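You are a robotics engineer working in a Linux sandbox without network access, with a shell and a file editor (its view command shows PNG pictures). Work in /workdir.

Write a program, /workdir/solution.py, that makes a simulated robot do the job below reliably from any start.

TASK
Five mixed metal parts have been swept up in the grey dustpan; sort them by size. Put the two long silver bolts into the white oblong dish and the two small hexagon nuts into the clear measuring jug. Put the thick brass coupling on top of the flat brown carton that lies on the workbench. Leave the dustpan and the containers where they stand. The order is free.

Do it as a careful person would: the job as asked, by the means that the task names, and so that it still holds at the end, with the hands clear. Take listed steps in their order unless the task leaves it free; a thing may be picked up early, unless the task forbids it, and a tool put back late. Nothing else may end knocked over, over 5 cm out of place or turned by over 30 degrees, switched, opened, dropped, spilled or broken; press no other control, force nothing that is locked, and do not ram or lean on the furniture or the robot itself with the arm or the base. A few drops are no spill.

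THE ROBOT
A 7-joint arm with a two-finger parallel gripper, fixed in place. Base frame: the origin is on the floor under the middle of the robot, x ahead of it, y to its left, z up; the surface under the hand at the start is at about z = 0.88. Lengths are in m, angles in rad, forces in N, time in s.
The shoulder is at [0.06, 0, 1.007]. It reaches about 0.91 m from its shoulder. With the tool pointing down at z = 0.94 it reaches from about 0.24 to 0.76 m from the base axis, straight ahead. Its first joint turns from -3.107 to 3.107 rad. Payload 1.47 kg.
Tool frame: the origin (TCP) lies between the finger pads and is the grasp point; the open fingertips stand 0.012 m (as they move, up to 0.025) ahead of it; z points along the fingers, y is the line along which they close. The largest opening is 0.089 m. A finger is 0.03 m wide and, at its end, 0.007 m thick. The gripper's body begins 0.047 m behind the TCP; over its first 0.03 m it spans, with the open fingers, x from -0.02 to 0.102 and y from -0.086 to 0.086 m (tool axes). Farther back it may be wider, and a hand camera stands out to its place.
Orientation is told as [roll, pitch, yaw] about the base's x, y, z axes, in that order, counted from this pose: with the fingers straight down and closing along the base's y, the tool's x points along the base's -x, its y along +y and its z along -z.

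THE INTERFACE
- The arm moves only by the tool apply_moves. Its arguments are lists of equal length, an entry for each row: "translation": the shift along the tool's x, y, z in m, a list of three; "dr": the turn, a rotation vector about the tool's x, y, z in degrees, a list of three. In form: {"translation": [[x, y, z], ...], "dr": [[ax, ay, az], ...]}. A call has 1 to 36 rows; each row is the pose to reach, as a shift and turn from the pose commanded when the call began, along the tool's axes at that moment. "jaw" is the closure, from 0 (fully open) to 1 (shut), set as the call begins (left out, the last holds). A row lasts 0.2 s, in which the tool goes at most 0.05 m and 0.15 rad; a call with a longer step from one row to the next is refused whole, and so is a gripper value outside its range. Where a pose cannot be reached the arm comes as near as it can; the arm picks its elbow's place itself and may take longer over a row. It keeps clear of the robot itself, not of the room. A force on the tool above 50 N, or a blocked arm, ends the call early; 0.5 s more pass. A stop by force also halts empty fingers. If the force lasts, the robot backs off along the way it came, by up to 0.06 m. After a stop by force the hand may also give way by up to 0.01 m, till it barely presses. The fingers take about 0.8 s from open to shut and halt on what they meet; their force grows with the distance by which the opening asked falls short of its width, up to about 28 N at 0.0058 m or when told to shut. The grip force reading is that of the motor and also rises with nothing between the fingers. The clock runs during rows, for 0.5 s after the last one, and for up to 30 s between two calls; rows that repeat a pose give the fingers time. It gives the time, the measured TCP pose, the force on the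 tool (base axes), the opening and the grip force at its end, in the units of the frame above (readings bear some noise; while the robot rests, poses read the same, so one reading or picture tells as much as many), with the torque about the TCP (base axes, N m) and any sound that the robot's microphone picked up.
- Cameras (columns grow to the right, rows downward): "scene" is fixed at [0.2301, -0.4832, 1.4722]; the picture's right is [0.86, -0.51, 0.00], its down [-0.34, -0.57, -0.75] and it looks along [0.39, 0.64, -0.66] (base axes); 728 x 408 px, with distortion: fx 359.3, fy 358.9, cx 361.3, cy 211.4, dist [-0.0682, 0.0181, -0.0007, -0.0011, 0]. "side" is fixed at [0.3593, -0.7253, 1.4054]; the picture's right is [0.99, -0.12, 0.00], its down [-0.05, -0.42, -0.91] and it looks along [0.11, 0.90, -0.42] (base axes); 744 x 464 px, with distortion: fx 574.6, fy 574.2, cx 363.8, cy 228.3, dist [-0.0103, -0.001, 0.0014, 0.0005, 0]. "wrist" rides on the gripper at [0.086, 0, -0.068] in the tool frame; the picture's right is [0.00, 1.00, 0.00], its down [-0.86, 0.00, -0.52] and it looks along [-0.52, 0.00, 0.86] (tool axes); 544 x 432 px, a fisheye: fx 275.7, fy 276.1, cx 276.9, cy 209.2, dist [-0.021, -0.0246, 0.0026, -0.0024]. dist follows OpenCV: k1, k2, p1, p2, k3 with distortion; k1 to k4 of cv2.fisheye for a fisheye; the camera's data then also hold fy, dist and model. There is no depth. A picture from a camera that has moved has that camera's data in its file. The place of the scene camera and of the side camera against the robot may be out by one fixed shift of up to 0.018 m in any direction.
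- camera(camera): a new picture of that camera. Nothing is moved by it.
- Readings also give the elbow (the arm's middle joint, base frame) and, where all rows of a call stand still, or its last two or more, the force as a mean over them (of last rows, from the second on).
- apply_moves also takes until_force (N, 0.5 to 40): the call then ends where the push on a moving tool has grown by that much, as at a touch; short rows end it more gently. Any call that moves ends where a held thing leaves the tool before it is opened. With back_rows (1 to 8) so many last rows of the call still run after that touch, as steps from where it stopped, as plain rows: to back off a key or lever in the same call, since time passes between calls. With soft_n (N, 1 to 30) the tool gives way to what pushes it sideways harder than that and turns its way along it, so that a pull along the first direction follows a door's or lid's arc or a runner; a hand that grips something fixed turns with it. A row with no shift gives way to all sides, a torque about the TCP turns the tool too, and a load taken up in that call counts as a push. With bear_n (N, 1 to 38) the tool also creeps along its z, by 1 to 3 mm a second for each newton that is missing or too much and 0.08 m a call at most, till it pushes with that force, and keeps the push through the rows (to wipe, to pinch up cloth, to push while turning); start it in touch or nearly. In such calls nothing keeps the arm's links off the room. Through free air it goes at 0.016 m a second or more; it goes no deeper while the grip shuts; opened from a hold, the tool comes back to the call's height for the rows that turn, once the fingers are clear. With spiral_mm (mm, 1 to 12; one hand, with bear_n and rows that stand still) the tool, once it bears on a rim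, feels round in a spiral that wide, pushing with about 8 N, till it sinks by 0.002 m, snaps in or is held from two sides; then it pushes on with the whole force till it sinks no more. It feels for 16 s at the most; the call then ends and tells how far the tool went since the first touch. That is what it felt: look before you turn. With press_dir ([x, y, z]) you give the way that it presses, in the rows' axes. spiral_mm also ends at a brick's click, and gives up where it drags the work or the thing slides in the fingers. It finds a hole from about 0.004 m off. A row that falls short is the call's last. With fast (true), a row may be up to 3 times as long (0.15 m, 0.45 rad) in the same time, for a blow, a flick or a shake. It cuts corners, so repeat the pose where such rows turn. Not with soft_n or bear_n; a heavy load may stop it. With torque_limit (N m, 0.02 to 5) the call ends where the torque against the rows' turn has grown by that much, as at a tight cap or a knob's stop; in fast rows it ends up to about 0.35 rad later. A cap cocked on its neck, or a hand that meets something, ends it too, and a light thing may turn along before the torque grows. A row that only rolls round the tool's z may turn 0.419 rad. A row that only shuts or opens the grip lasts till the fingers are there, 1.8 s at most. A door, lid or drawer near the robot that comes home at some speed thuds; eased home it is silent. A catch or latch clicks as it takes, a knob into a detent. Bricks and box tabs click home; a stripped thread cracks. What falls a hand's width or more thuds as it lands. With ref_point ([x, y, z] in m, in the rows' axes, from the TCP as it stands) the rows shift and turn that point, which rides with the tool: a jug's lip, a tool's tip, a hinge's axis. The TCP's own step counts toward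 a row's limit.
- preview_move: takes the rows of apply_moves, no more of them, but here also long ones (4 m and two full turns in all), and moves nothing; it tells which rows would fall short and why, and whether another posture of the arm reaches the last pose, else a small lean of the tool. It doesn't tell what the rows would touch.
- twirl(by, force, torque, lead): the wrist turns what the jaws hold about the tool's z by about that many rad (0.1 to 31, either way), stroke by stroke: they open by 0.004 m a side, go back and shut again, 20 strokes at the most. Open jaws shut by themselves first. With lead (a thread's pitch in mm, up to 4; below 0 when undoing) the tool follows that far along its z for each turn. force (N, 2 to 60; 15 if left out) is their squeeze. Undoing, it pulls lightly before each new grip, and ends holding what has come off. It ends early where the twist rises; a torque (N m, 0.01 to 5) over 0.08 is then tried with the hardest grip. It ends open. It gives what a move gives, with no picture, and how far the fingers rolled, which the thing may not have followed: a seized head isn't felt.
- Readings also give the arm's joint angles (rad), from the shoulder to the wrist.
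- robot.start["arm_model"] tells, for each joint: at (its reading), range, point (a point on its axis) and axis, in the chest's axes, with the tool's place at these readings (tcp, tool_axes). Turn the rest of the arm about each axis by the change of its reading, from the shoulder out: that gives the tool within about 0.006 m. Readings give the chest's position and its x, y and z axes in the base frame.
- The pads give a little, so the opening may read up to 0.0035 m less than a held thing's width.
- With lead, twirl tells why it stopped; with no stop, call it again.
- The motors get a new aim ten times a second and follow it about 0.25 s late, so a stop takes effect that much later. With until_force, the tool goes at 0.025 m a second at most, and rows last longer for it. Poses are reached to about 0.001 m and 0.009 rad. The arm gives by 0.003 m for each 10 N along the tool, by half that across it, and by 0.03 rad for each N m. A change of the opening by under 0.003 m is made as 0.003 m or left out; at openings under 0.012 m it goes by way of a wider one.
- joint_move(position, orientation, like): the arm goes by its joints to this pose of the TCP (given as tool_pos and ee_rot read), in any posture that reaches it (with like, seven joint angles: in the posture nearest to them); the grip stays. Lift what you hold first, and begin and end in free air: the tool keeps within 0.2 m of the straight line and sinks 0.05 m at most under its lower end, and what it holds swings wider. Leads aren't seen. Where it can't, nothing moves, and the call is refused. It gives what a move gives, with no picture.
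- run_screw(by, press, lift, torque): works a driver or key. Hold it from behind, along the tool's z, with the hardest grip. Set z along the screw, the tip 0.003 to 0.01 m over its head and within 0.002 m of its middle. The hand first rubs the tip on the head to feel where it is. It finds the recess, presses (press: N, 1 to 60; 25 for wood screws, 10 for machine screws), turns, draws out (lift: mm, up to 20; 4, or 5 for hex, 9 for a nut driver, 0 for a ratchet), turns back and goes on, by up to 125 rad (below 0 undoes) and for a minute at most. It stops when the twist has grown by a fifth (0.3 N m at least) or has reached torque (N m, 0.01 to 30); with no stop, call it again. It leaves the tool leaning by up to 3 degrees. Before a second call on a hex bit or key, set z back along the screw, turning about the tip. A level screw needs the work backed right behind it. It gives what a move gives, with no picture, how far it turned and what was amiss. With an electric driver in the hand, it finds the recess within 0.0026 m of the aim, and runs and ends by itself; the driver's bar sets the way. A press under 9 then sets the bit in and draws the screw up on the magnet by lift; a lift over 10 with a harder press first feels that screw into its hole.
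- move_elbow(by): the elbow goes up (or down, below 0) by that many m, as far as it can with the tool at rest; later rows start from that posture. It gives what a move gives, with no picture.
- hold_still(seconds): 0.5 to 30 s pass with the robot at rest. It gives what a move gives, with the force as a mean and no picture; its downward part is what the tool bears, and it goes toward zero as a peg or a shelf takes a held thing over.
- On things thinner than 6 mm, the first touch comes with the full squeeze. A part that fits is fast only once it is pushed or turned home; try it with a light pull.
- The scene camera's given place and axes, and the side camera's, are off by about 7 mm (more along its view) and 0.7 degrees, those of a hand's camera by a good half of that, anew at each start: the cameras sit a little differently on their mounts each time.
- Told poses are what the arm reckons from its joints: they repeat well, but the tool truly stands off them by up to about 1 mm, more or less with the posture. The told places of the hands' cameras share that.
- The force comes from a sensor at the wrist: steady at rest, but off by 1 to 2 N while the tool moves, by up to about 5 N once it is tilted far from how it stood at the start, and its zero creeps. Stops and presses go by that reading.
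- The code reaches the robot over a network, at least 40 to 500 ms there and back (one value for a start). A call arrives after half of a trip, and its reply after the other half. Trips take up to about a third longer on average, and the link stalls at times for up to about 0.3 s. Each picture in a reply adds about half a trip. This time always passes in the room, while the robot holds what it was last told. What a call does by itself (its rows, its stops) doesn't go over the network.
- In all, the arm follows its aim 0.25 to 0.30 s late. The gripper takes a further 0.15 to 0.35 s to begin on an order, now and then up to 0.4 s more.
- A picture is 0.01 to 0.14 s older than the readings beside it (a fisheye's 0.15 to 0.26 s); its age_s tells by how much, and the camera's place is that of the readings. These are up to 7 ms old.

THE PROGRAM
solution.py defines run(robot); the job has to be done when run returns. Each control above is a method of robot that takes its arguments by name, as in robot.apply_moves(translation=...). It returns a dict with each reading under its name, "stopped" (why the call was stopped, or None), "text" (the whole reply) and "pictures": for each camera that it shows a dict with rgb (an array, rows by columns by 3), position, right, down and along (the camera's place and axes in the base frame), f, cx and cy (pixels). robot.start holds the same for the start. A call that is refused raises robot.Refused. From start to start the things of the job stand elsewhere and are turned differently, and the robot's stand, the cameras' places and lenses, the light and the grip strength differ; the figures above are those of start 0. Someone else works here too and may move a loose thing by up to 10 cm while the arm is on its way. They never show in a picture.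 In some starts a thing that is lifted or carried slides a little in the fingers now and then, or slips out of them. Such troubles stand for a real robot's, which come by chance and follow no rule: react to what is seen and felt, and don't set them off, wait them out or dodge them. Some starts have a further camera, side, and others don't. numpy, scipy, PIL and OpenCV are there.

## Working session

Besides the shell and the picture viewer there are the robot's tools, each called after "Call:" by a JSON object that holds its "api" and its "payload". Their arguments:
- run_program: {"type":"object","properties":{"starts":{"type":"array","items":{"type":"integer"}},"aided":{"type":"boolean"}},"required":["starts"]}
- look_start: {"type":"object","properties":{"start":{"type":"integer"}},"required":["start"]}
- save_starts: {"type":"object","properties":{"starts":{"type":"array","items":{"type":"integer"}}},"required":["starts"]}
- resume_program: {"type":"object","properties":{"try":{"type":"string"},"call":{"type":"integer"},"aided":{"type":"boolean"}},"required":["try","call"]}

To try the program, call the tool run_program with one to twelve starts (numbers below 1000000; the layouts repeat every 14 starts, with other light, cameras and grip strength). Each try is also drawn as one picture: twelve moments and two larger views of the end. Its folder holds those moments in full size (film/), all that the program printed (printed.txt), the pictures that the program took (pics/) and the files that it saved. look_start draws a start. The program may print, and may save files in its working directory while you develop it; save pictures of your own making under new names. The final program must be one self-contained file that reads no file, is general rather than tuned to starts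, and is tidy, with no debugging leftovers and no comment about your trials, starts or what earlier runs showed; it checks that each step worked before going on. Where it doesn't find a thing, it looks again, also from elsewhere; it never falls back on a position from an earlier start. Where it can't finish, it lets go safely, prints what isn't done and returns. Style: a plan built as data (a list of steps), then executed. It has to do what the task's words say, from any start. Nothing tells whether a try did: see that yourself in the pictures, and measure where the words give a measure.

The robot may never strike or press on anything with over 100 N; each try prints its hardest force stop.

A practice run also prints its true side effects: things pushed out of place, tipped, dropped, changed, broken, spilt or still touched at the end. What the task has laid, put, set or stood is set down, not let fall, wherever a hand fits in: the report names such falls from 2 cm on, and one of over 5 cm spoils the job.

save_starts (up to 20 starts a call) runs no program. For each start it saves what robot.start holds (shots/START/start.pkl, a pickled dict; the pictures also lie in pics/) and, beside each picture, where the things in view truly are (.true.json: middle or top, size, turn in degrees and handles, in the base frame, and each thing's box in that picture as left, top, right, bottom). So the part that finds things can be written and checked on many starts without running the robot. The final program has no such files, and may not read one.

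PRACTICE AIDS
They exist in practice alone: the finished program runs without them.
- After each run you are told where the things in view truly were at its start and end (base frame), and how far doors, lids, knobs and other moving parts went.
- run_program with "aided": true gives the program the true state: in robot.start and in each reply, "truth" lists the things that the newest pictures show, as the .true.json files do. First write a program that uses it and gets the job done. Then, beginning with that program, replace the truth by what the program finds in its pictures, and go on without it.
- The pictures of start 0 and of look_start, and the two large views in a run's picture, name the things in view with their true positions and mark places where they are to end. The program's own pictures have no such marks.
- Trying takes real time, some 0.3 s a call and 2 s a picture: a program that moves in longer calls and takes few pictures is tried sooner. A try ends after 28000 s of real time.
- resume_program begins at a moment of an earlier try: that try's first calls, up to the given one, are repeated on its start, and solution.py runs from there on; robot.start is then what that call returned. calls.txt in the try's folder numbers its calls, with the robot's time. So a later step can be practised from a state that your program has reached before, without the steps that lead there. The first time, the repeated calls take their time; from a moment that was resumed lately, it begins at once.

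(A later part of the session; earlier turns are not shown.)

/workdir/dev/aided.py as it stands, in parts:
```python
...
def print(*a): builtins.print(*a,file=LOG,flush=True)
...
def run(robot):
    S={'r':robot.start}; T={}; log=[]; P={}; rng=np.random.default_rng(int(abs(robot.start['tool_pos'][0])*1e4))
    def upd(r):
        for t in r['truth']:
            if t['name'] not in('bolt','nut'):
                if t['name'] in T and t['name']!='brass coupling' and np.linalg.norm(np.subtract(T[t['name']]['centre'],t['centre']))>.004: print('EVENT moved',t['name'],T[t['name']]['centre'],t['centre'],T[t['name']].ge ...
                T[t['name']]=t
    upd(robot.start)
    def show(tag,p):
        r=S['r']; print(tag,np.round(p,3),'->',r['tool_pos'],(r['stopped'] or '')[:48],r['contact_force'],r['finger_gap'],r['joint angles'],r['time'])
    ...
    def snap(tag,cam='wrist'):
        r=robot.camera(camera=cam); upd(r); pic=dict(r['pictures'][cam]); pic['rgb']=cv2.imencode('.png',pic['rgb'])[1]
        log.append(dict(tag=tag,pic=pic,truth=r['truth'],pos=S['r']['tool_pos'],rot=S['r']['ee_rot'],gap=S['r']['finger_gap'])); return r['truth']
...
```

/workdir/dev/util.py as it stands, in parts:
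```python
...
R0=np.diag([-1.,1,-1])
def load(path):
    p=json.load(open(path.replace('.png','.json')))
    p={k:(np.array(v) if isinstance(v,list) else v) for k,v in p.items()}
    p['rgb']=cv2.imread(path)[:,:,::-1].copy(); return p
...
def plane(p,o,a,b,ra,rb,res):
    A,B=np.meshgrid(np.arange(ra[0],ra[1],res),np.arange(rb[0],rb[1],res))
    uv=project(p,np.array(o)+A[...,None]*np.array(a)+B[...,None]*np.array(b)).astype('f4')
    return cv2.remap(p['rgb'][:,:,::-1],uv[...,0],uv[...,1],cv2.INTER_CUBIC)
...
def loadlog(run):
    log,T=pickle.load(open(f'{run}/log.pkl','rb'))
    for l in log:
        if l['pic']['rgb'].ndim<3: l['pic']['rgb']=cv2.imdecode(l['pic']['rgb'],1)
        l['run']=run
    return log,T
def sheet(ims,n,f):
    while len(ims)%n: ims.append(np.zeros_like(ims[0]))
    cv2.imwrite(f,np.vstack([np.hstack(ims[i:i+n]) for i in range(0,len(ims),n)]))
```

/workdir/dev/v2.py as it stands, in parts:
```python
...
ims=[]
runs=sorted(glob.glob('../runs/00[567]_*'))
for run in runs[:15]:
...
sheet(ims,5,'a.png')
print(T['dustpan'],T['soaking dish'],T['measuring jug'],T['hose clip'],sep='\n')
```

View /workdir/dev/a.png

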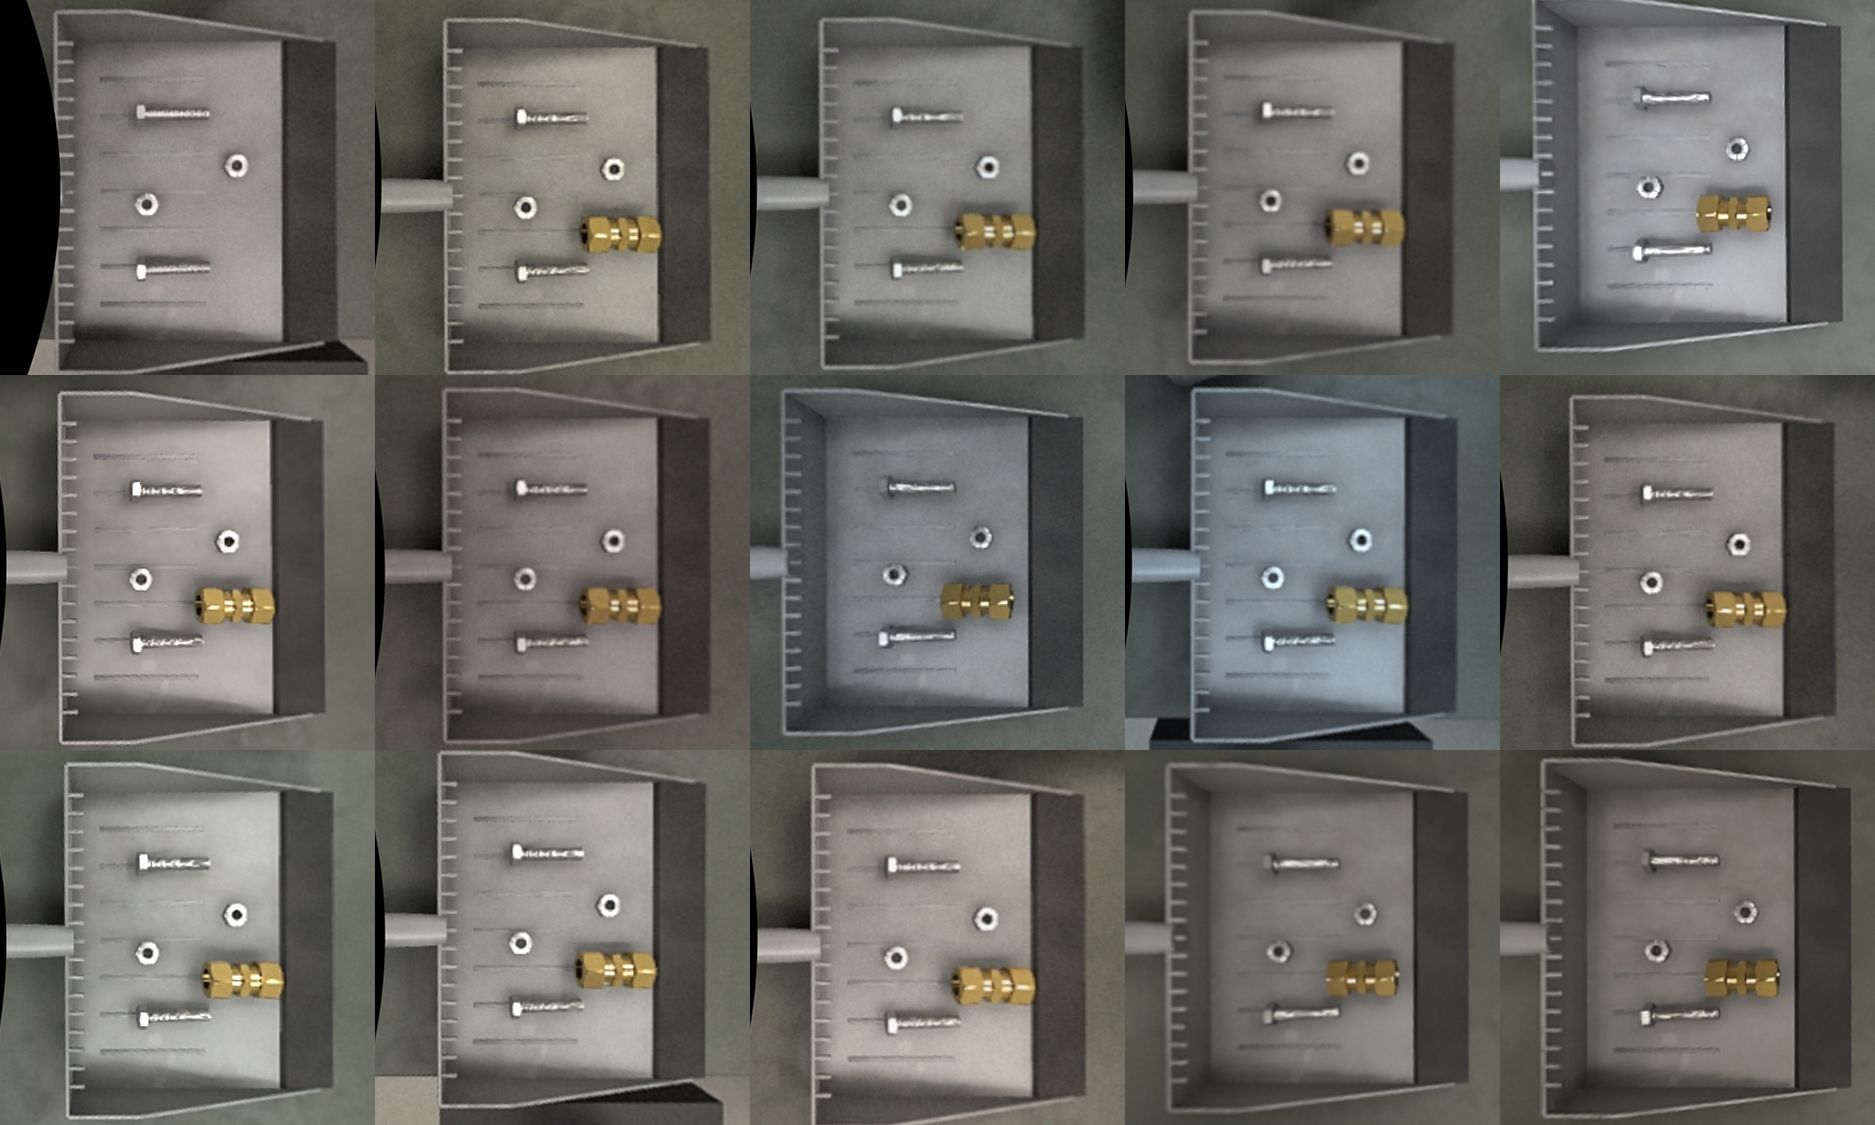

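```bash
cd /workdir/dev && cat > v3.py <<'E'
from util import *
ims=[]
runs=sorted(glob.glob('../runs/00[567]_*'))
for run in runs[1:15:2]:
    log,T=loadlog(run)
    for tag,z,sp in (('soaking dish',.965,.2),('near soaking dish',.965,.2),('after soaking dish',.884,.2),('measuring jug',1.025,.13),('near measuring jug',1.025,.13),('after measuring jug',.89,.13)):
        l=[l for l in log if l['tag']==tag][-1]
        d=T[tag.replace('near ','').replace('after ','')]; a=np.radians(d['yaw']); u=np.array([np.cos(a),np.sin(a),0]); v=np.array([np.sin(a),-np.cos(a),0])
        ims.append(plane(l['pic'],np.r_[d['centre'][:2],z],u,v,(-sp,sp),(-sp*.8,sp*.8),sp/150)[:240,:300])
sheet(ims,6,'a.png')
for s in range(20):
    st=pickle.load(open(f'../shots/{s}/start.pkl','rb')); p=st['pictures']['wrist']; g=p['rgb'].max(2)
    H,W=g.shape; yy,xx=np.mgrid[:H,:W]; r=np.hypot(xx-p['cx'],yy-p['cy'])
    prof=[np.percentile(g[(r>=k)&(r<k+1)],90) for k in range(200,340)]
    k=200+np.nonzero(np.array(prof)>25)[0].max()
    print(s,g.shape,round(p['f'],1),k,round(k/p['f'],3),st['chest position'],st['tool_pos'],p['model'])
E
python v3.py
```

```text
Traceback (most recent call last):
  File "/workdir/dev/v3.py", line 7, in <module>
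    l=[l for l in log if l['tag']==tag][-1]
      ~~~~~~~~~~~~~~~~~~~~~~~~~~~~~~~~~^^^^
IndexError: list index out of range
```

View /workdir/dev/a.png

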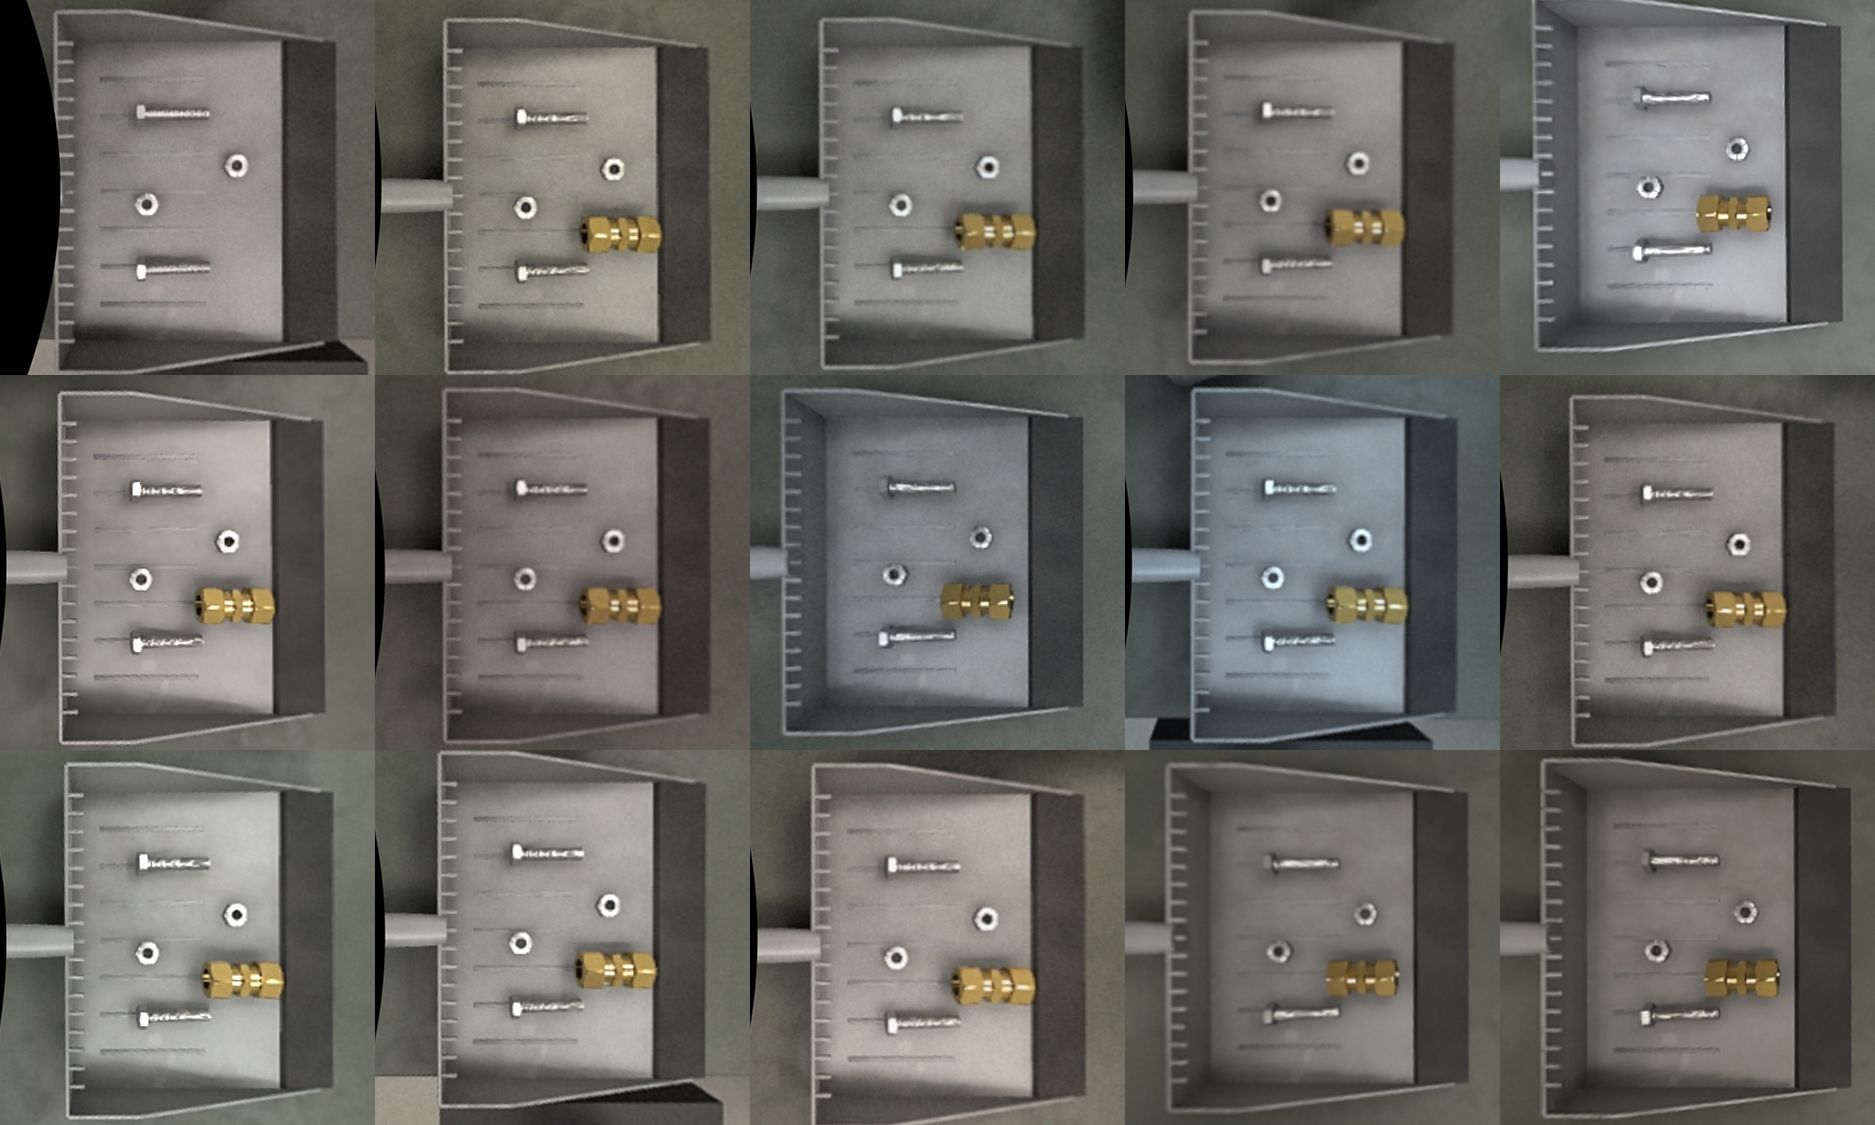

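```bash
cd /workdir/dev && sed -i "s/runs\[1:15:2\]/sorted(glob.glob('..\/runs\/007_*'))[:7]/" v3.py && python v3.py
```

```text
0 (432, 544) 275.7 289 1.048 [0.0001, 0.0001, 1.0069] [0.3882, -0.0513, 1.2489] fisheye
1 (432, 544) 275.7 288 1.045 [-0.0, 0.0001, 1.0071] [0.2902, 0.266, 1.2396] fisheye
2 (432, 544) 275.7 289 1.048 [0.0001, 0.0, 1.0068] [0.3076, -0.0905, 1.3145] fisheye
3 (432, 544) 275.7 290 1.052 [0.0, 0.0, 1.0071] [-0.0016, 0.4136, 1.216] fisheye
4 (432, 544) 275.7 288 1.045 [-0.0002, -0.0, 1.0071] [0.3001, 0.2593, 1.2162] fisheye
5 (432, 544) 275.7 288 1.045 [-0.0001, -0.0002, 1.0072] [0.2124, 0.3283, 1.2773] fisheye
6 (432, 544) 275.7 289 1.048 [-0.0002, 0.0001, 1.0072] [0.3084, 0.242, 1.2548] fisheye
7 (432, 544) 275.7 289 1.048 [-0.0001, -0.0, 1.0069] [0.3879, -0.054, 1.263] fisheye
8 (432, 544) 275.7 289 1.048 [0.0, -0.0001, 1.007] [0.3, -0.2163, 1.2737] fisheye
9 (432, 544) 275.7 288 1.045 [-0.0, -0.0, 1.007] [0.3191, 0.0297, 1.3002] fisheye
10 (432, 544) 275.7 288 1.045 [-0.0002, 0.0, 1.0071] [0.2703, 0.1722, 1.2958] fisheye
11 (432, 544) 275.7 289 1.048 [0.0, -0.0, 1.007] [0.3713, -0.1719, 1.2162] fisheye
12 (432, 544) 275.7 289 1.048 [0.0001, 0.0002, 1.0068] [0.3166, 0.0533, 1.2974] fisheye
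13 (432, 544) 275.7 288 1.045 [0.0, 0.0, 1.0069] [0.3688, 0.2361, 1.216] fisheye
14 (432, 544) 275.7 289 1.048 [0.0001, 0.0002, 1.0071] [0.3171, 0.0478, 1.2711] fisheye
15 (432, 544) 275.7 289 1.048 [0.0001, -0.0001, 1.0068] [0.3204, 0.0043, 1.2888] fisheye
16 (432, 544) 275.7 289 1.048 [-0.0001, -0.0001, 1.007] [0.2676, 0.2535, 1.2379] fisheye
17 (432, 544) 275.7 289 1.048 [-0.0002, -0.0, 1.007] [0.295, 0.3152, 1.2161] fisheye
18 (432, 544) 275.7 289 1.048 [-0.0002, -0.0001, 1.007] [0.4493, -0.1105, 1.2161] fisheye
19 (432, 544) 275.7 289 1.048 [0.0001, 0.0, 1.0068] [0.3031, -0.1037, 1.2974] fisheye
```

View /workdir/dev/a.png

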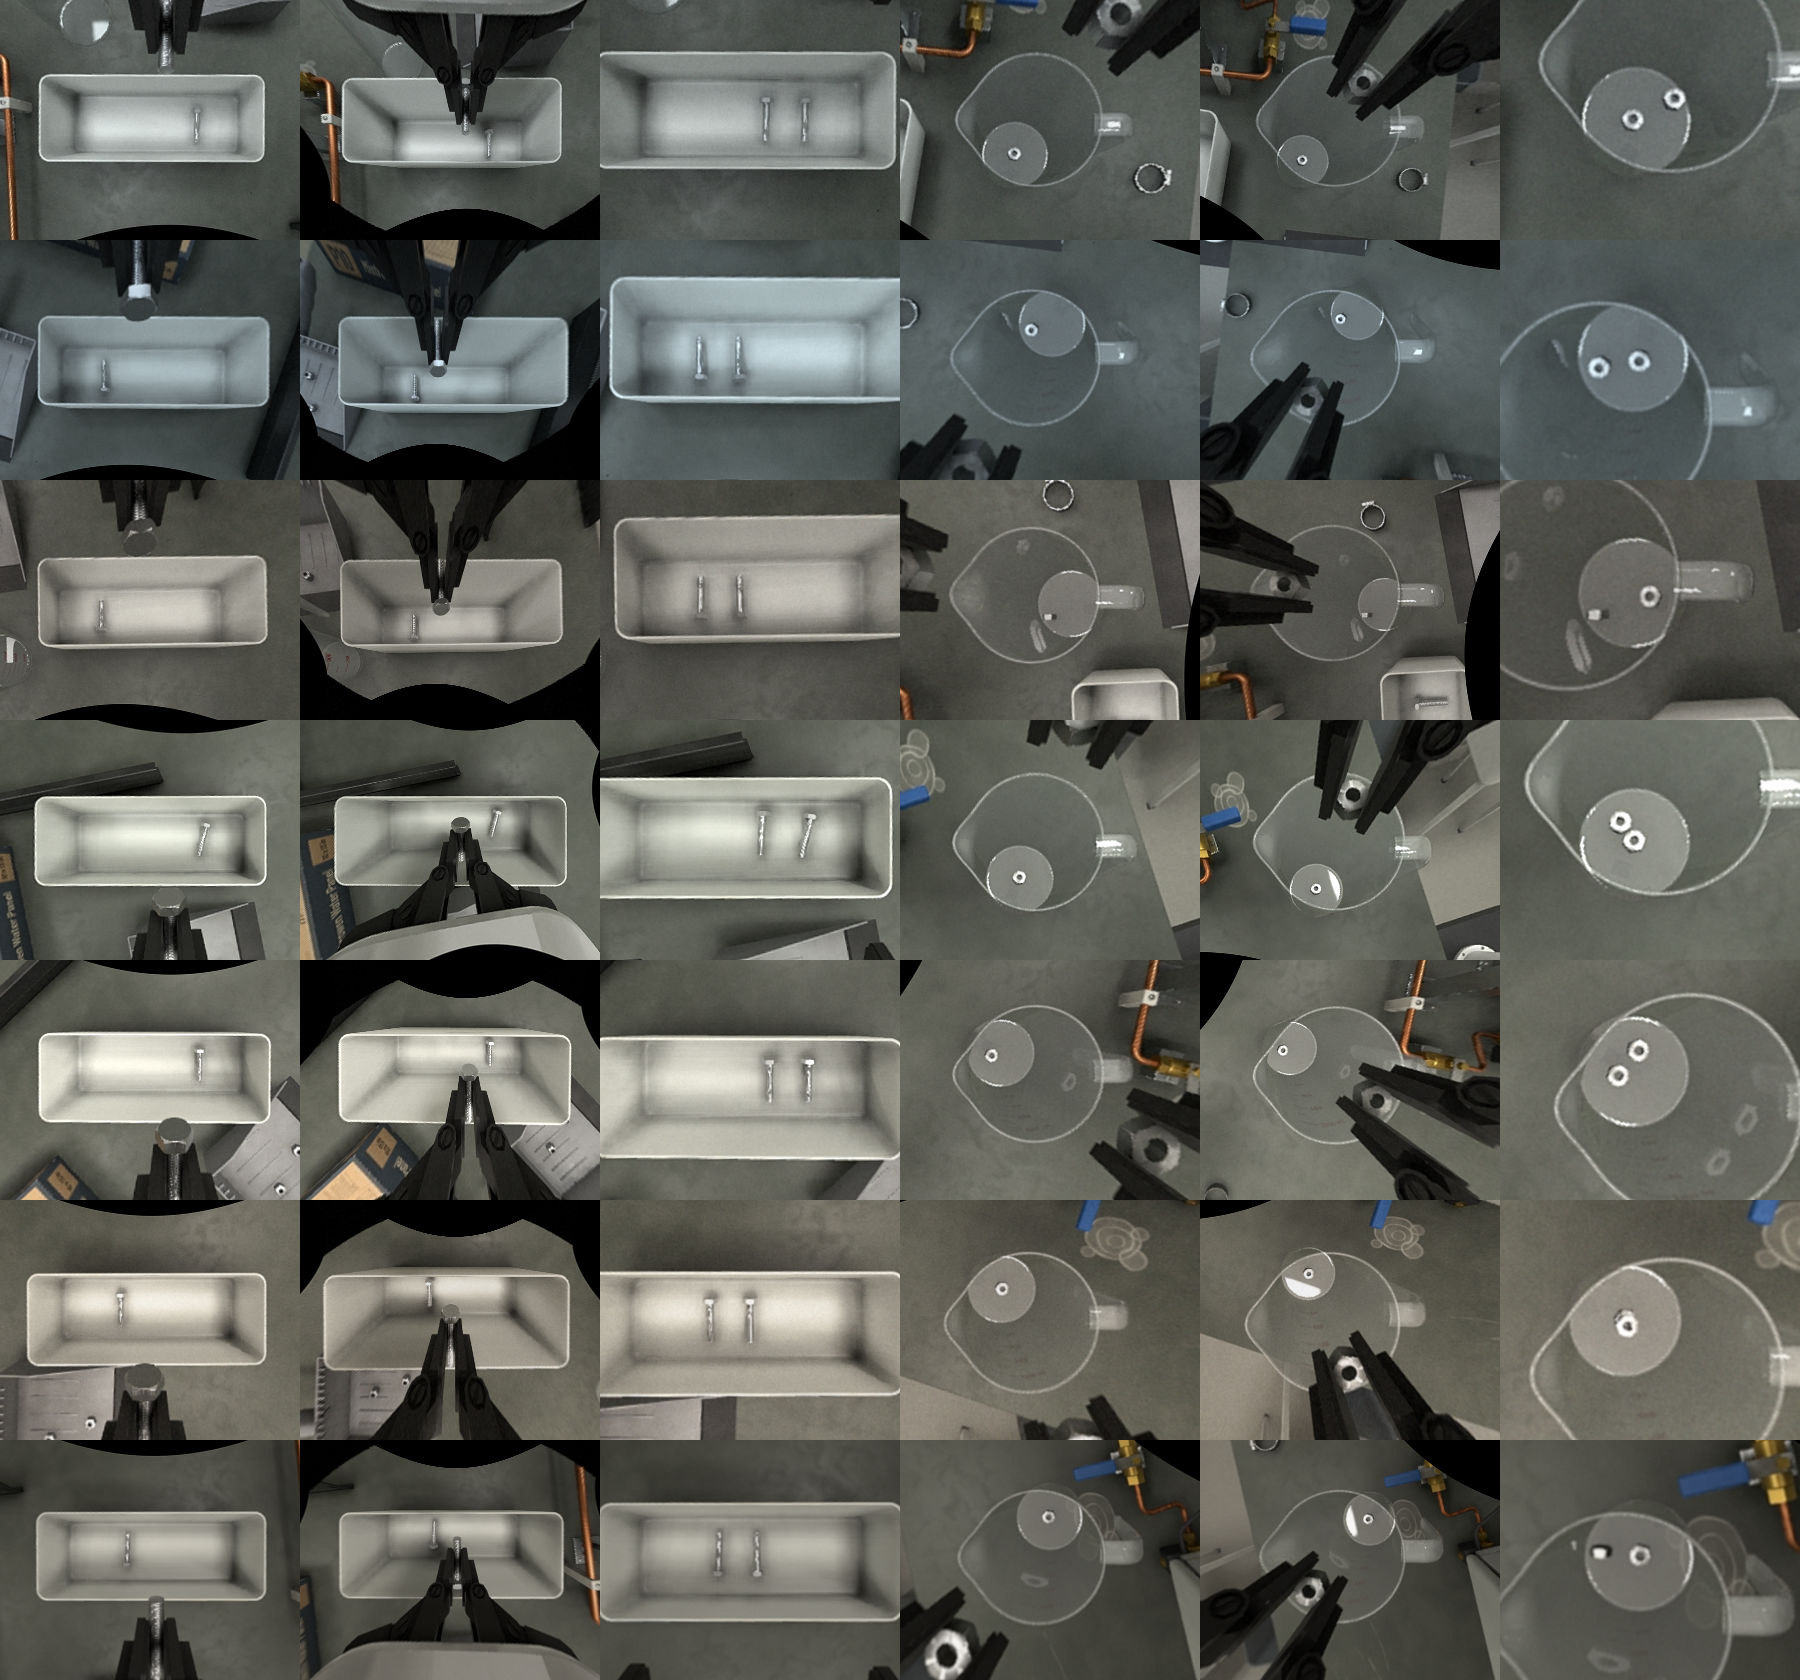

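```bash
cd /workdir/dev && cat > see.py <<'E'
from collections import namedtuple
import cv2
import numpy as np
from scipy.optimize import least_squares
from scipy.spatial.transform import Rotation

BENCH = 0.88
PI = np.pi

def unit(angle):
    return np.stack([np.cos(angle), np.sin(angle)], -1)

def placed(points, xy, yaw, z=0.0):
    return np.asarray(points) @ Rotation.from_euler('z', yaw).as_matrix().T + [xy[0], xy[1], z]

def tip_lead(gap):
    return np.interp(gap, [0.02, 0.05, 0.07, 0.089], [0.025, 0.0226, 0.0185, 0.012])

def hand_boxes(gap):
    h, tip = gap / 2, tip_lead(gap)
    side = np.array([[[-0.015, h, tip - 0.013], [0.015, h + 0.007, tip]],
                     [[-0.015, h, tip - 0.045], [0.015, h + 0.014, tip - 0.013]],
                     [[-0.018, h * 0.6, -0.037], [0.018, h + 0.032, tip - 0.043]],
                     [[-0.020, h * 0.4, -0.075], [0.020, 0.05 + 0.8 * h, -0.037]]])
    body = [[[-0.028, -0.052, -0.12], [0.028, 0.052, -0.045]],
            [[0.028, -0.017, -0.12], [0.105, 0.017, -0.048]],
            [[-0.060, -0.052, -0.25], [0.045, 0.052, -0.080]]]
    return np.concatenate([side, np.sort(side * [1, -1, 1], axis=1), body])

class View:
    def __init__(self, picture, tool, axes, gap, mount):
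        self.picture, self.mount = picture, mount
        rgb = cv2.GaussianBlur(np.float32(picture['rgb']), (0, 0), 0.6)
        rows, cols = np.indices(rgb.shape[:2])
        hidden = np.uint8(np.hypot(cols - picture['cx'], rows - picture['cy']) > 1.02 * picture['f'])
        corners = np.indices((5, 5, 5)).reshape(3, -1).T / 4
        for low, high in hand_boxes(gap)[:-2]:
            outline = self.pixels(tool + (low + corners * (high - low)) @ axes.T)
            cv2.fillConvexPoly(hidden, cv2.convexHull(np.int32(outline)), 1)
        rgb[cv2.dilate(hidden, np.ones((9, 9))) > 0] = np.nan
        light = np.log(rgb.mean(2) + 8)
        self.layers = {'light': light, 'dark': -light, 'warm': np.log((rgb[..., 0] + 20) / (rgb[..., 2] + 20))}

    def camera(self, mount=None):
        mount = self.mount if mount is None else mount
        told = np.array([self.picture[key] for key in ('right', 'down', 'along')]).T
        return self.picture['position'] + told @ mount[:3], told @ Rotation.from_rotvec(mount[3:]).as_matrix()

    def pixels(self, points, mount=None):
        origin, axes = self.camera(mount)
        x, y, z = np.moveaxis((points - origin) @ axes, -1, 0)
        off = np.hypot(x, y) + 1e-9
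        angle = np.minimum(np.arctan2(off, z), 1.3)
        lens = self.picture
        scale = angle * np.polyval([*lens['dist'][3::-1], 1], angle ** 2) / off
        return np.stack([lens['f'] * x * scale + lens['cx'], lens['fy'] * y * scale + lens['cy']], -1)

    def level(self, layer, centre, z, cells, res):
        steps = np.arange(-cells, cells + 1) * res
        x, y = np.meshgrid(centre[0] + steps, centre[1] + steps)
        where = np.float32(self.pixels(np.dstack([x, y, np.full_like(x, z)])))
        return cv2.remap(self.layers[layer], where, None, cv2.INTER_LINEAR, borderValue=np.nan)

Cue = namedtuple('Cue', 'layer contrast probes')
Find = namedtuple('Find', 'xy yaw score')

def segment(start, end, count):
    points = np.linspace(start, end, count)
    along = points[-1] - points[0]
    return points, np.tile([along[1], -along[0], 0] / np.hypot(*along[:2]), (count, 1))

def circle(radius, z, count):
    out = np.c_[unit(np.arange(count) * 2 * PI / count), np.zeros(count)]
    return out * radius + [0, 0, z], out

def join(*outlines):
    return tuple(np.concatenate(part) for part in zip(*outlines))

def rectangle(a, b, z, inset, count):
    return join(segment([inset - a, -b, z], [a - inset, -b, z], count), segment([a, inset - b, z], [a, b - inset, z], count // 2),
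                segment([a - inset, b, z], [inset - a, b, z], count), segment([-a, b - inset, z], [-a, inset - b, z], count // 2))

def probes(outline, high, low, other=None):
    points, out = outline
    return np.stack([points + out * d for d in (high, low, low if other is None else other)], 1)

def scan(view, cues, centre, span, res, yaws, base=BENCH, stride=1):
    reach = int(max(np.linalg.norm(cue.probes[..., :2], axis=-1).max() for cue in cues) / res) + 2
    half = int(span / res / stride) * stride
    levels = {}
    def level(layer, z, spread):
        key = layer, round(z, 3), spread
        if key not in levels:
            if spread: levels[key] = cv2.dilate(level(layer, z, False), np.ones((3, 3))) + 0 * level(layer, z, False)
            else: levels[key] = view.level(layer, centre, base + z, half + reach, res)
        return levels[key]
    scores = []
    for yaw in yaws:
        score = 1.0
        for cue in cues:
            total = 0.0
            for probe, cells in zip(cue.probes, np.rint(placed(cue.probes, (0, 0), yaw) / res).astype(int) + reach):
                high, low, other = (level(cue.layer, point[2], stride > 1 and k == 0)[j:j + 2 * half + 1:stride, i:i + 2 * half + 1:stride]
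                                    for k, (point, (i, j, _)) in enumerate(zip(probe, cells)))
                fit = np.tanh(np.maximum(high - np.maximum(low, other), 0) / np.float32(cue.contrast))
                total = total + cv2.patchNaNs(fit, 0.25)
            score = score * total / len(cue.probes)
        scores.append(score)
    scores = np.array(scores) ** (1 / len(cues))
    best = scores.max(0)
    apart = 2 * int(0.007 / res / stride) + 1
    rows, cols = np.nonzero((best == cv2.dilate(best, np.ones((apart, apart)))) & (best > 0.26))
    finds = [Find(centre + (np.array([i, j]) * stride - half) * res, yaws[scores[:, j, i].argmax()], best[j, i]) for j, i in zip(rows, cols)]
    return sorted(finds, key=lambda find: -find.score)

DISH_RIM = rectangle(0.152, 0.0575, 0.085, 0.02, 10)
JUG_RIM = circle(0.0585, 0.145, 32)
CARTON_TOP = rectangle(0.168, 0.127, 0.05, 0.02, 10)
PAN_WALLS = join(segment([-0.045, 0.11, 0.055], [-0.045, -0.11, 0.055], 10),
                 *(join(segment([-0.035, y, 0.055], [0.0, y, 0.055], 2), segment([0.03, y, 0.047], [0.15, y, 0.010], 5)) for y in (-0.12, 0.12)))
PAN_LIP = segment([0.127, -0.11, 0.004], [0.127, 0.11, 0.004], 10)
PAN_HANDLE = segment([-0.14, 0, 0.052], [-0.06, 0, 0.052], 5)
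LOOKS = {
 'dish': [Cue('light', 0.15, probes(DISH_RIM, 0, -0.007, 0.007)), Cue('light', 0.5, probes(DISH_RIM, -0.012, 0.03))],
 'jug': [Cue('light', 0.15, probes(JUG_RIM, 0, -0.006, 0.006)), Cue('light', 0.12, probes(circle(0.046, 0.006, 20), -0.007, 0.007))],
 'carton': [Cue('warm', 0.2, probes(CARTON_TOP, -0.007, 0.007))],
 'pan': [Cue('light', 0.15, probes(PAN_WALLS, 0, -0.006, 0.006)), Cue('light', 0.4, probes(PAN_LIP, -0.006, 0.006)), Cue('light', 0.3, probes(PAN_HANDLE, 0, -0.018, 0.018))],
}
TURNS = {'dish': PI, 'jug': 0.01, 'carton': PI, 'pan': 2 * PI}
E
cat > ev.py <<'E'
from util import loadlog,glob,Rot,R0,sheet,pickle
from see import *
NAMES={'dish':'soaking dish','jug':'measuring jug','carton':'water panel carton','pan':'dustpan','coupling':'brass coupling','bolt':'bolt','nut':'nut'}
def view(l,mount=None): return View(l['pic'],np.array(l['pos']),Rot.from_euler('xyz',l['rot']).as_matrix()@R0,l['gap'],np.zeros(6) if mount is None else mount)
def true(T,k):
    t=T[NAMES[k]]; y=np.radians(t['yaw']); return np.array(t['centre'][:2])-(0.015*unit(y) if k=='jug' else 0),y
E
cat > t1.py <<'E'
from ev import *
import time
ims=[]
for run in sorted(glob.glob('../runs/00[5678]_*')):
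    log,T=loadlog(run); vs=[view(l) for l in log if l['tag']=='survey']; s=run[8:]+' '; t0=time.time()
    for k in LOOKS:
        xy,yaw=true(T,k); good=[];bad=[]
        for v in vs:
            fs=scan(v,LOOKS[k],v.camera()[0][:2],.5,.003,np.arange(0,TURNS[k],.06),stride=2)
            good+=[f for f in fs if np.linalg.norm(f.xy-xy)<.03][:1]; bad+=[f for f in fs if np.linalg.norm(f.xy-xy)>.06][:1]
        g=max(good,key=lambda f:f.score); s+=f'| {k} {g.score:.2f} {max(f.score for f in bad):.2f} e{np.linalg.norm(g.xy-xy)*1000:.0f} {np.degrees((g.yaw-yaw+TURNS[k]/2)%TURNS[k]-TURNS[k]/2):.0f} '
    print(s,round(time.time()-t0,1),flush=True)
log,T=loadlog('../runs/007_start9')
for l in log[:24:2]:
    im=l['pic']['rgb'][:,:,::-1].copy(); im[np.isnan(view(l).layers['light']),2]=200; ims.append(im)
sheet(ims,4,'a.png')
E
python t1.py
```

```text
005_start0 | dish 0.73 0.53 e11 1 | jug 0.84 0.50 e6 0 | carton 0.93 0.55 e5 0 | pan 0.79 0.45 e6 2  4.6
006_start1 | dish 0.73 0.49 e11 0 | jug 0.89 0.53 e3 0 | carton 0.91 0.54 e9 0 | pan 0.80 0.47 e5 2  4.9
006_start2 | dish 0.60 0.45 e6 0 | jug 0.77 0.53 e5 -0 | carton 0.92 0.60 e9 0 | pan 0.80 0.46 e4 2  4.8
006_start3 | dish 0.61 0.44 e5 1 | jug 0.81 0.55 e7 0 | carton 0.91 0.53 e10 -0 | pan 0.86 0.59 e5 1  5.6
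006_start4 | dish 0.77 0.52 e5 1 | jug 0.74 0.49 e6 0 | carton 0.94 0.54 e3 -1 | pan 0.75 0.42 e10 2  4.7
006_start5 | dish 0.72 0.49 e8 0 | jug 0.91 0.50 e4 0 | carton 0.92 0.55 e8 -1 | pan 0.82 0.53 e4 2  4.9
006_start6 | dish 0.63 0.45 e3 -0 | jug 0.69 0.56 e6 -0 | carton 0.90 0.52 e6 -0 | pan 0.87 0.58 e8 1  5.2
007_start10 | dish 0.65 0.50 e11 -1 | jug 0.80 0.52 e5 -0 | carton 0.85 0.54 e5 0 | pan 0.65 0.45 e3 -2  5.3
007_start11 | dish 0.76 0.50 e1 -2 | jug 0.81 0.48 e7 -0 | carton 0.93 0.52 e2 0 | pan 0.81 0.51 e5 2  5.7
007_start12 | dish 0.67 0.47 e6 -0 | jug 0.79 0.57 e2 0 | carton 0.92 0.55 e1 0 | pan 0.84 0.49 e3 2  5.1
007_start13 | dish 0.59 0.46 e6 0 | jug 0.91 0.49 e3 0 | carton 0.90 0.55 e3 -1 | pan 0.86 0.49 e2 -2  4.1
007_start14 | dish 0.70 0.51 e7 1 | jug 0.86 0.57 e8 0 | carton 0.94 0.53 e12 -1 | pan 0.73 0.42 e12 -2  4.9
007_start7 | dish 0.64 0.46 e7 1 | jug 0.89 0.51 e6 -0 | carton 0.93 0.57 e9 -1 | pan 0.81 0.42 e6 2  4.8
007_start8 | dish 0.58 0.45 e7 -1 | jug 0.68 0.53 e10 -0 | carton 0.87 0.53 e9 0 | pan 0.52 0.46 e8 2  5.1
007_start9 | dish 0.66 0.52 e7 -1 | jug 0.83 0.50 e10 0 | carton 0.95 0.57 e12 -1 | pan 0.61 0.49 e7 -2  4.1
008_start21 | dish 0.60 0.44 e5 1 | jug 0.83 0.47 e5 -0 | carton 0.94 0.57 e2 0 | pan 0.88 0.42 e6 2  5.0
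008_start23 | dish 0.69 0.52 e2 -1 | jug 0.85 0.51 e4 0 | carton 0.92 0.55 e2 0 | pan 0.61 0.48 e4 2  5.5Traceback (most recent call last):
  File "/workdir/dev/t1.py", line 11, in <module>
    g=max(good,key=lambda f:f.score); s+=f'| {k} {g.score:.2f} {max(f.score for f in bad):.2f} e{np.linalg.norm(g.xy-xy)*1000:.0f} {np.degrees((g.yaw-yaw+TURNS[k]/2)%TURNS[k]-TURNS[k]/2):.0f} '
ValueError: max() iterable argument is empty
```

```bash
cd /workdir/dev && cat > t2.py <<'E'
from ev import *
ims=[]
log,T=loadlog('../runs/007_start9')
L=log[:18:2]
for run in ('008_start25','007_start8'):
    log,T=loadlog('../runs/'+run); L+=log[:3]; print(T['dustpan'])
for l in L:
    im=l['pic']['rgb'][:,:,::-1].copy(); im[np.isnan(view(l).layers['light']),2]=160; ims.append(cv2.resize(im,None,fx=.75,fy=.75))
sheet(ims,3,'a.png')
E
python t2.py
```

```text
{'name': 'dustpan', 'centre': [0.373, 0.108, 0.912], 'size': [0.343, 0.245, 0.064], 'yaw': -91.0, 'tilt': 0, 'foot_top_z': [0.88, 0.944], 'handles': [[0.374, 0.226, 0.929]]}
{'name': 'dustpan', 'centre': [0.372, -0.008, 0.912], 'size': [0.343, 0.245, 0.064], 'yaw': -90.0, 'tilt': 0, 'foot_top_z': [0.88, 0.944], 'handles': [[0.372, 0.11, 0.929]]}
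```

View /workdir/dev/a.png

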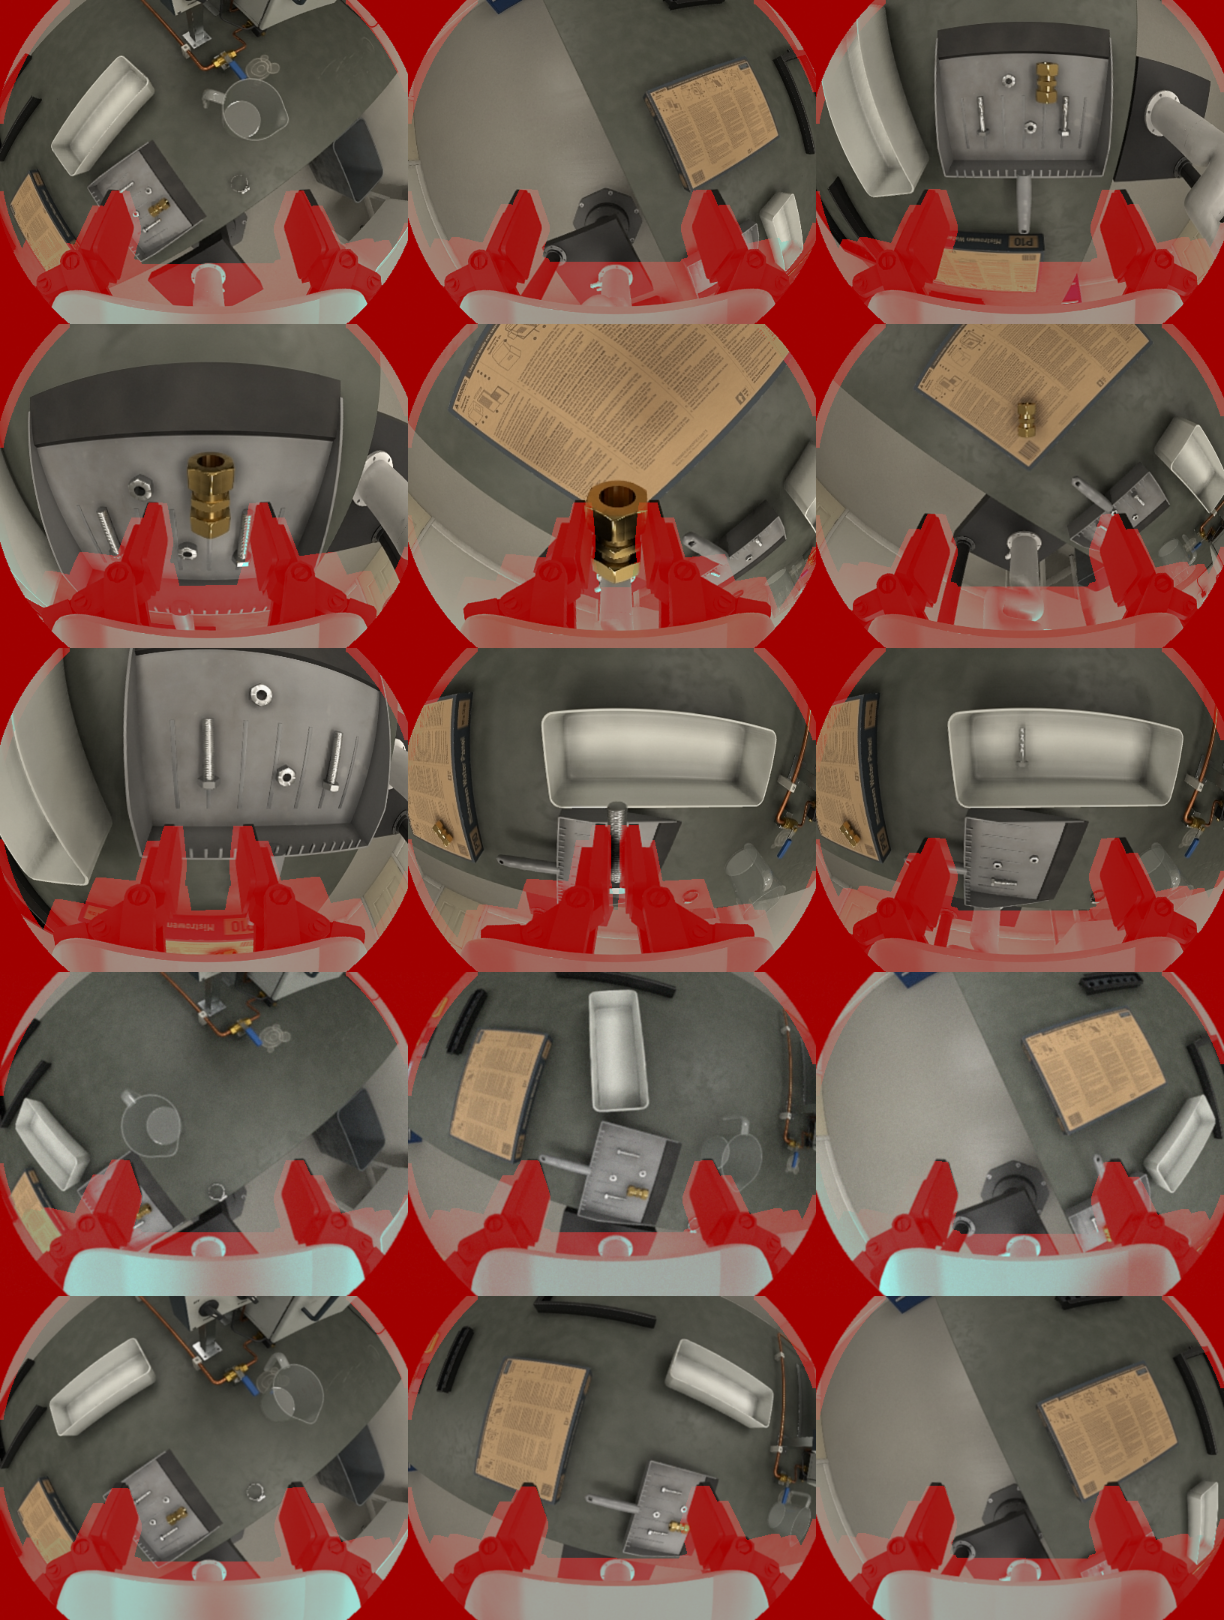

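```bash
cd /workdir/dev && cat > t3.py <<'E'
from ev import *
from util import plane
# mean appearance of each part, aligned by hand-free matching, for template design
ims=[]
for kind in ('bolt','nut','coupling'):
  n=0
  for run in sorted(glob.glob('../runs/00[78]_*')):
    log,T=loadlog(run)
    for tag in ('search','close'):
      for l in log:
        if l['tag']!=tag: continue
        ts=[t for t in l['truth'] if t['name']==NAMES[kind] and np.linalg.norm(np.subtract(t['centre'],l['pos'])[:2])<.04]
        if ts and (run[10]=='8' or n%3==0):
            t=ts[0]; a=np.radians(t['yaw']); ims.append(plane(l['pic'],np.array(t['centre']),np.r_[unit(a),0],np.r_[unit(a-PI/2),0],(-.045,.045),(-.03,.03),.0005)[:120,:180].copy())
            cv2.putText(ims[-1],f"{run[16:]} {t['tilt']}",(2,12),0,.4,(0,255,255))
        n+=len(ts)>0
print(len(ims)); sheet(ims,10,'a.png')
E
python t3.py
```

```text
98
```

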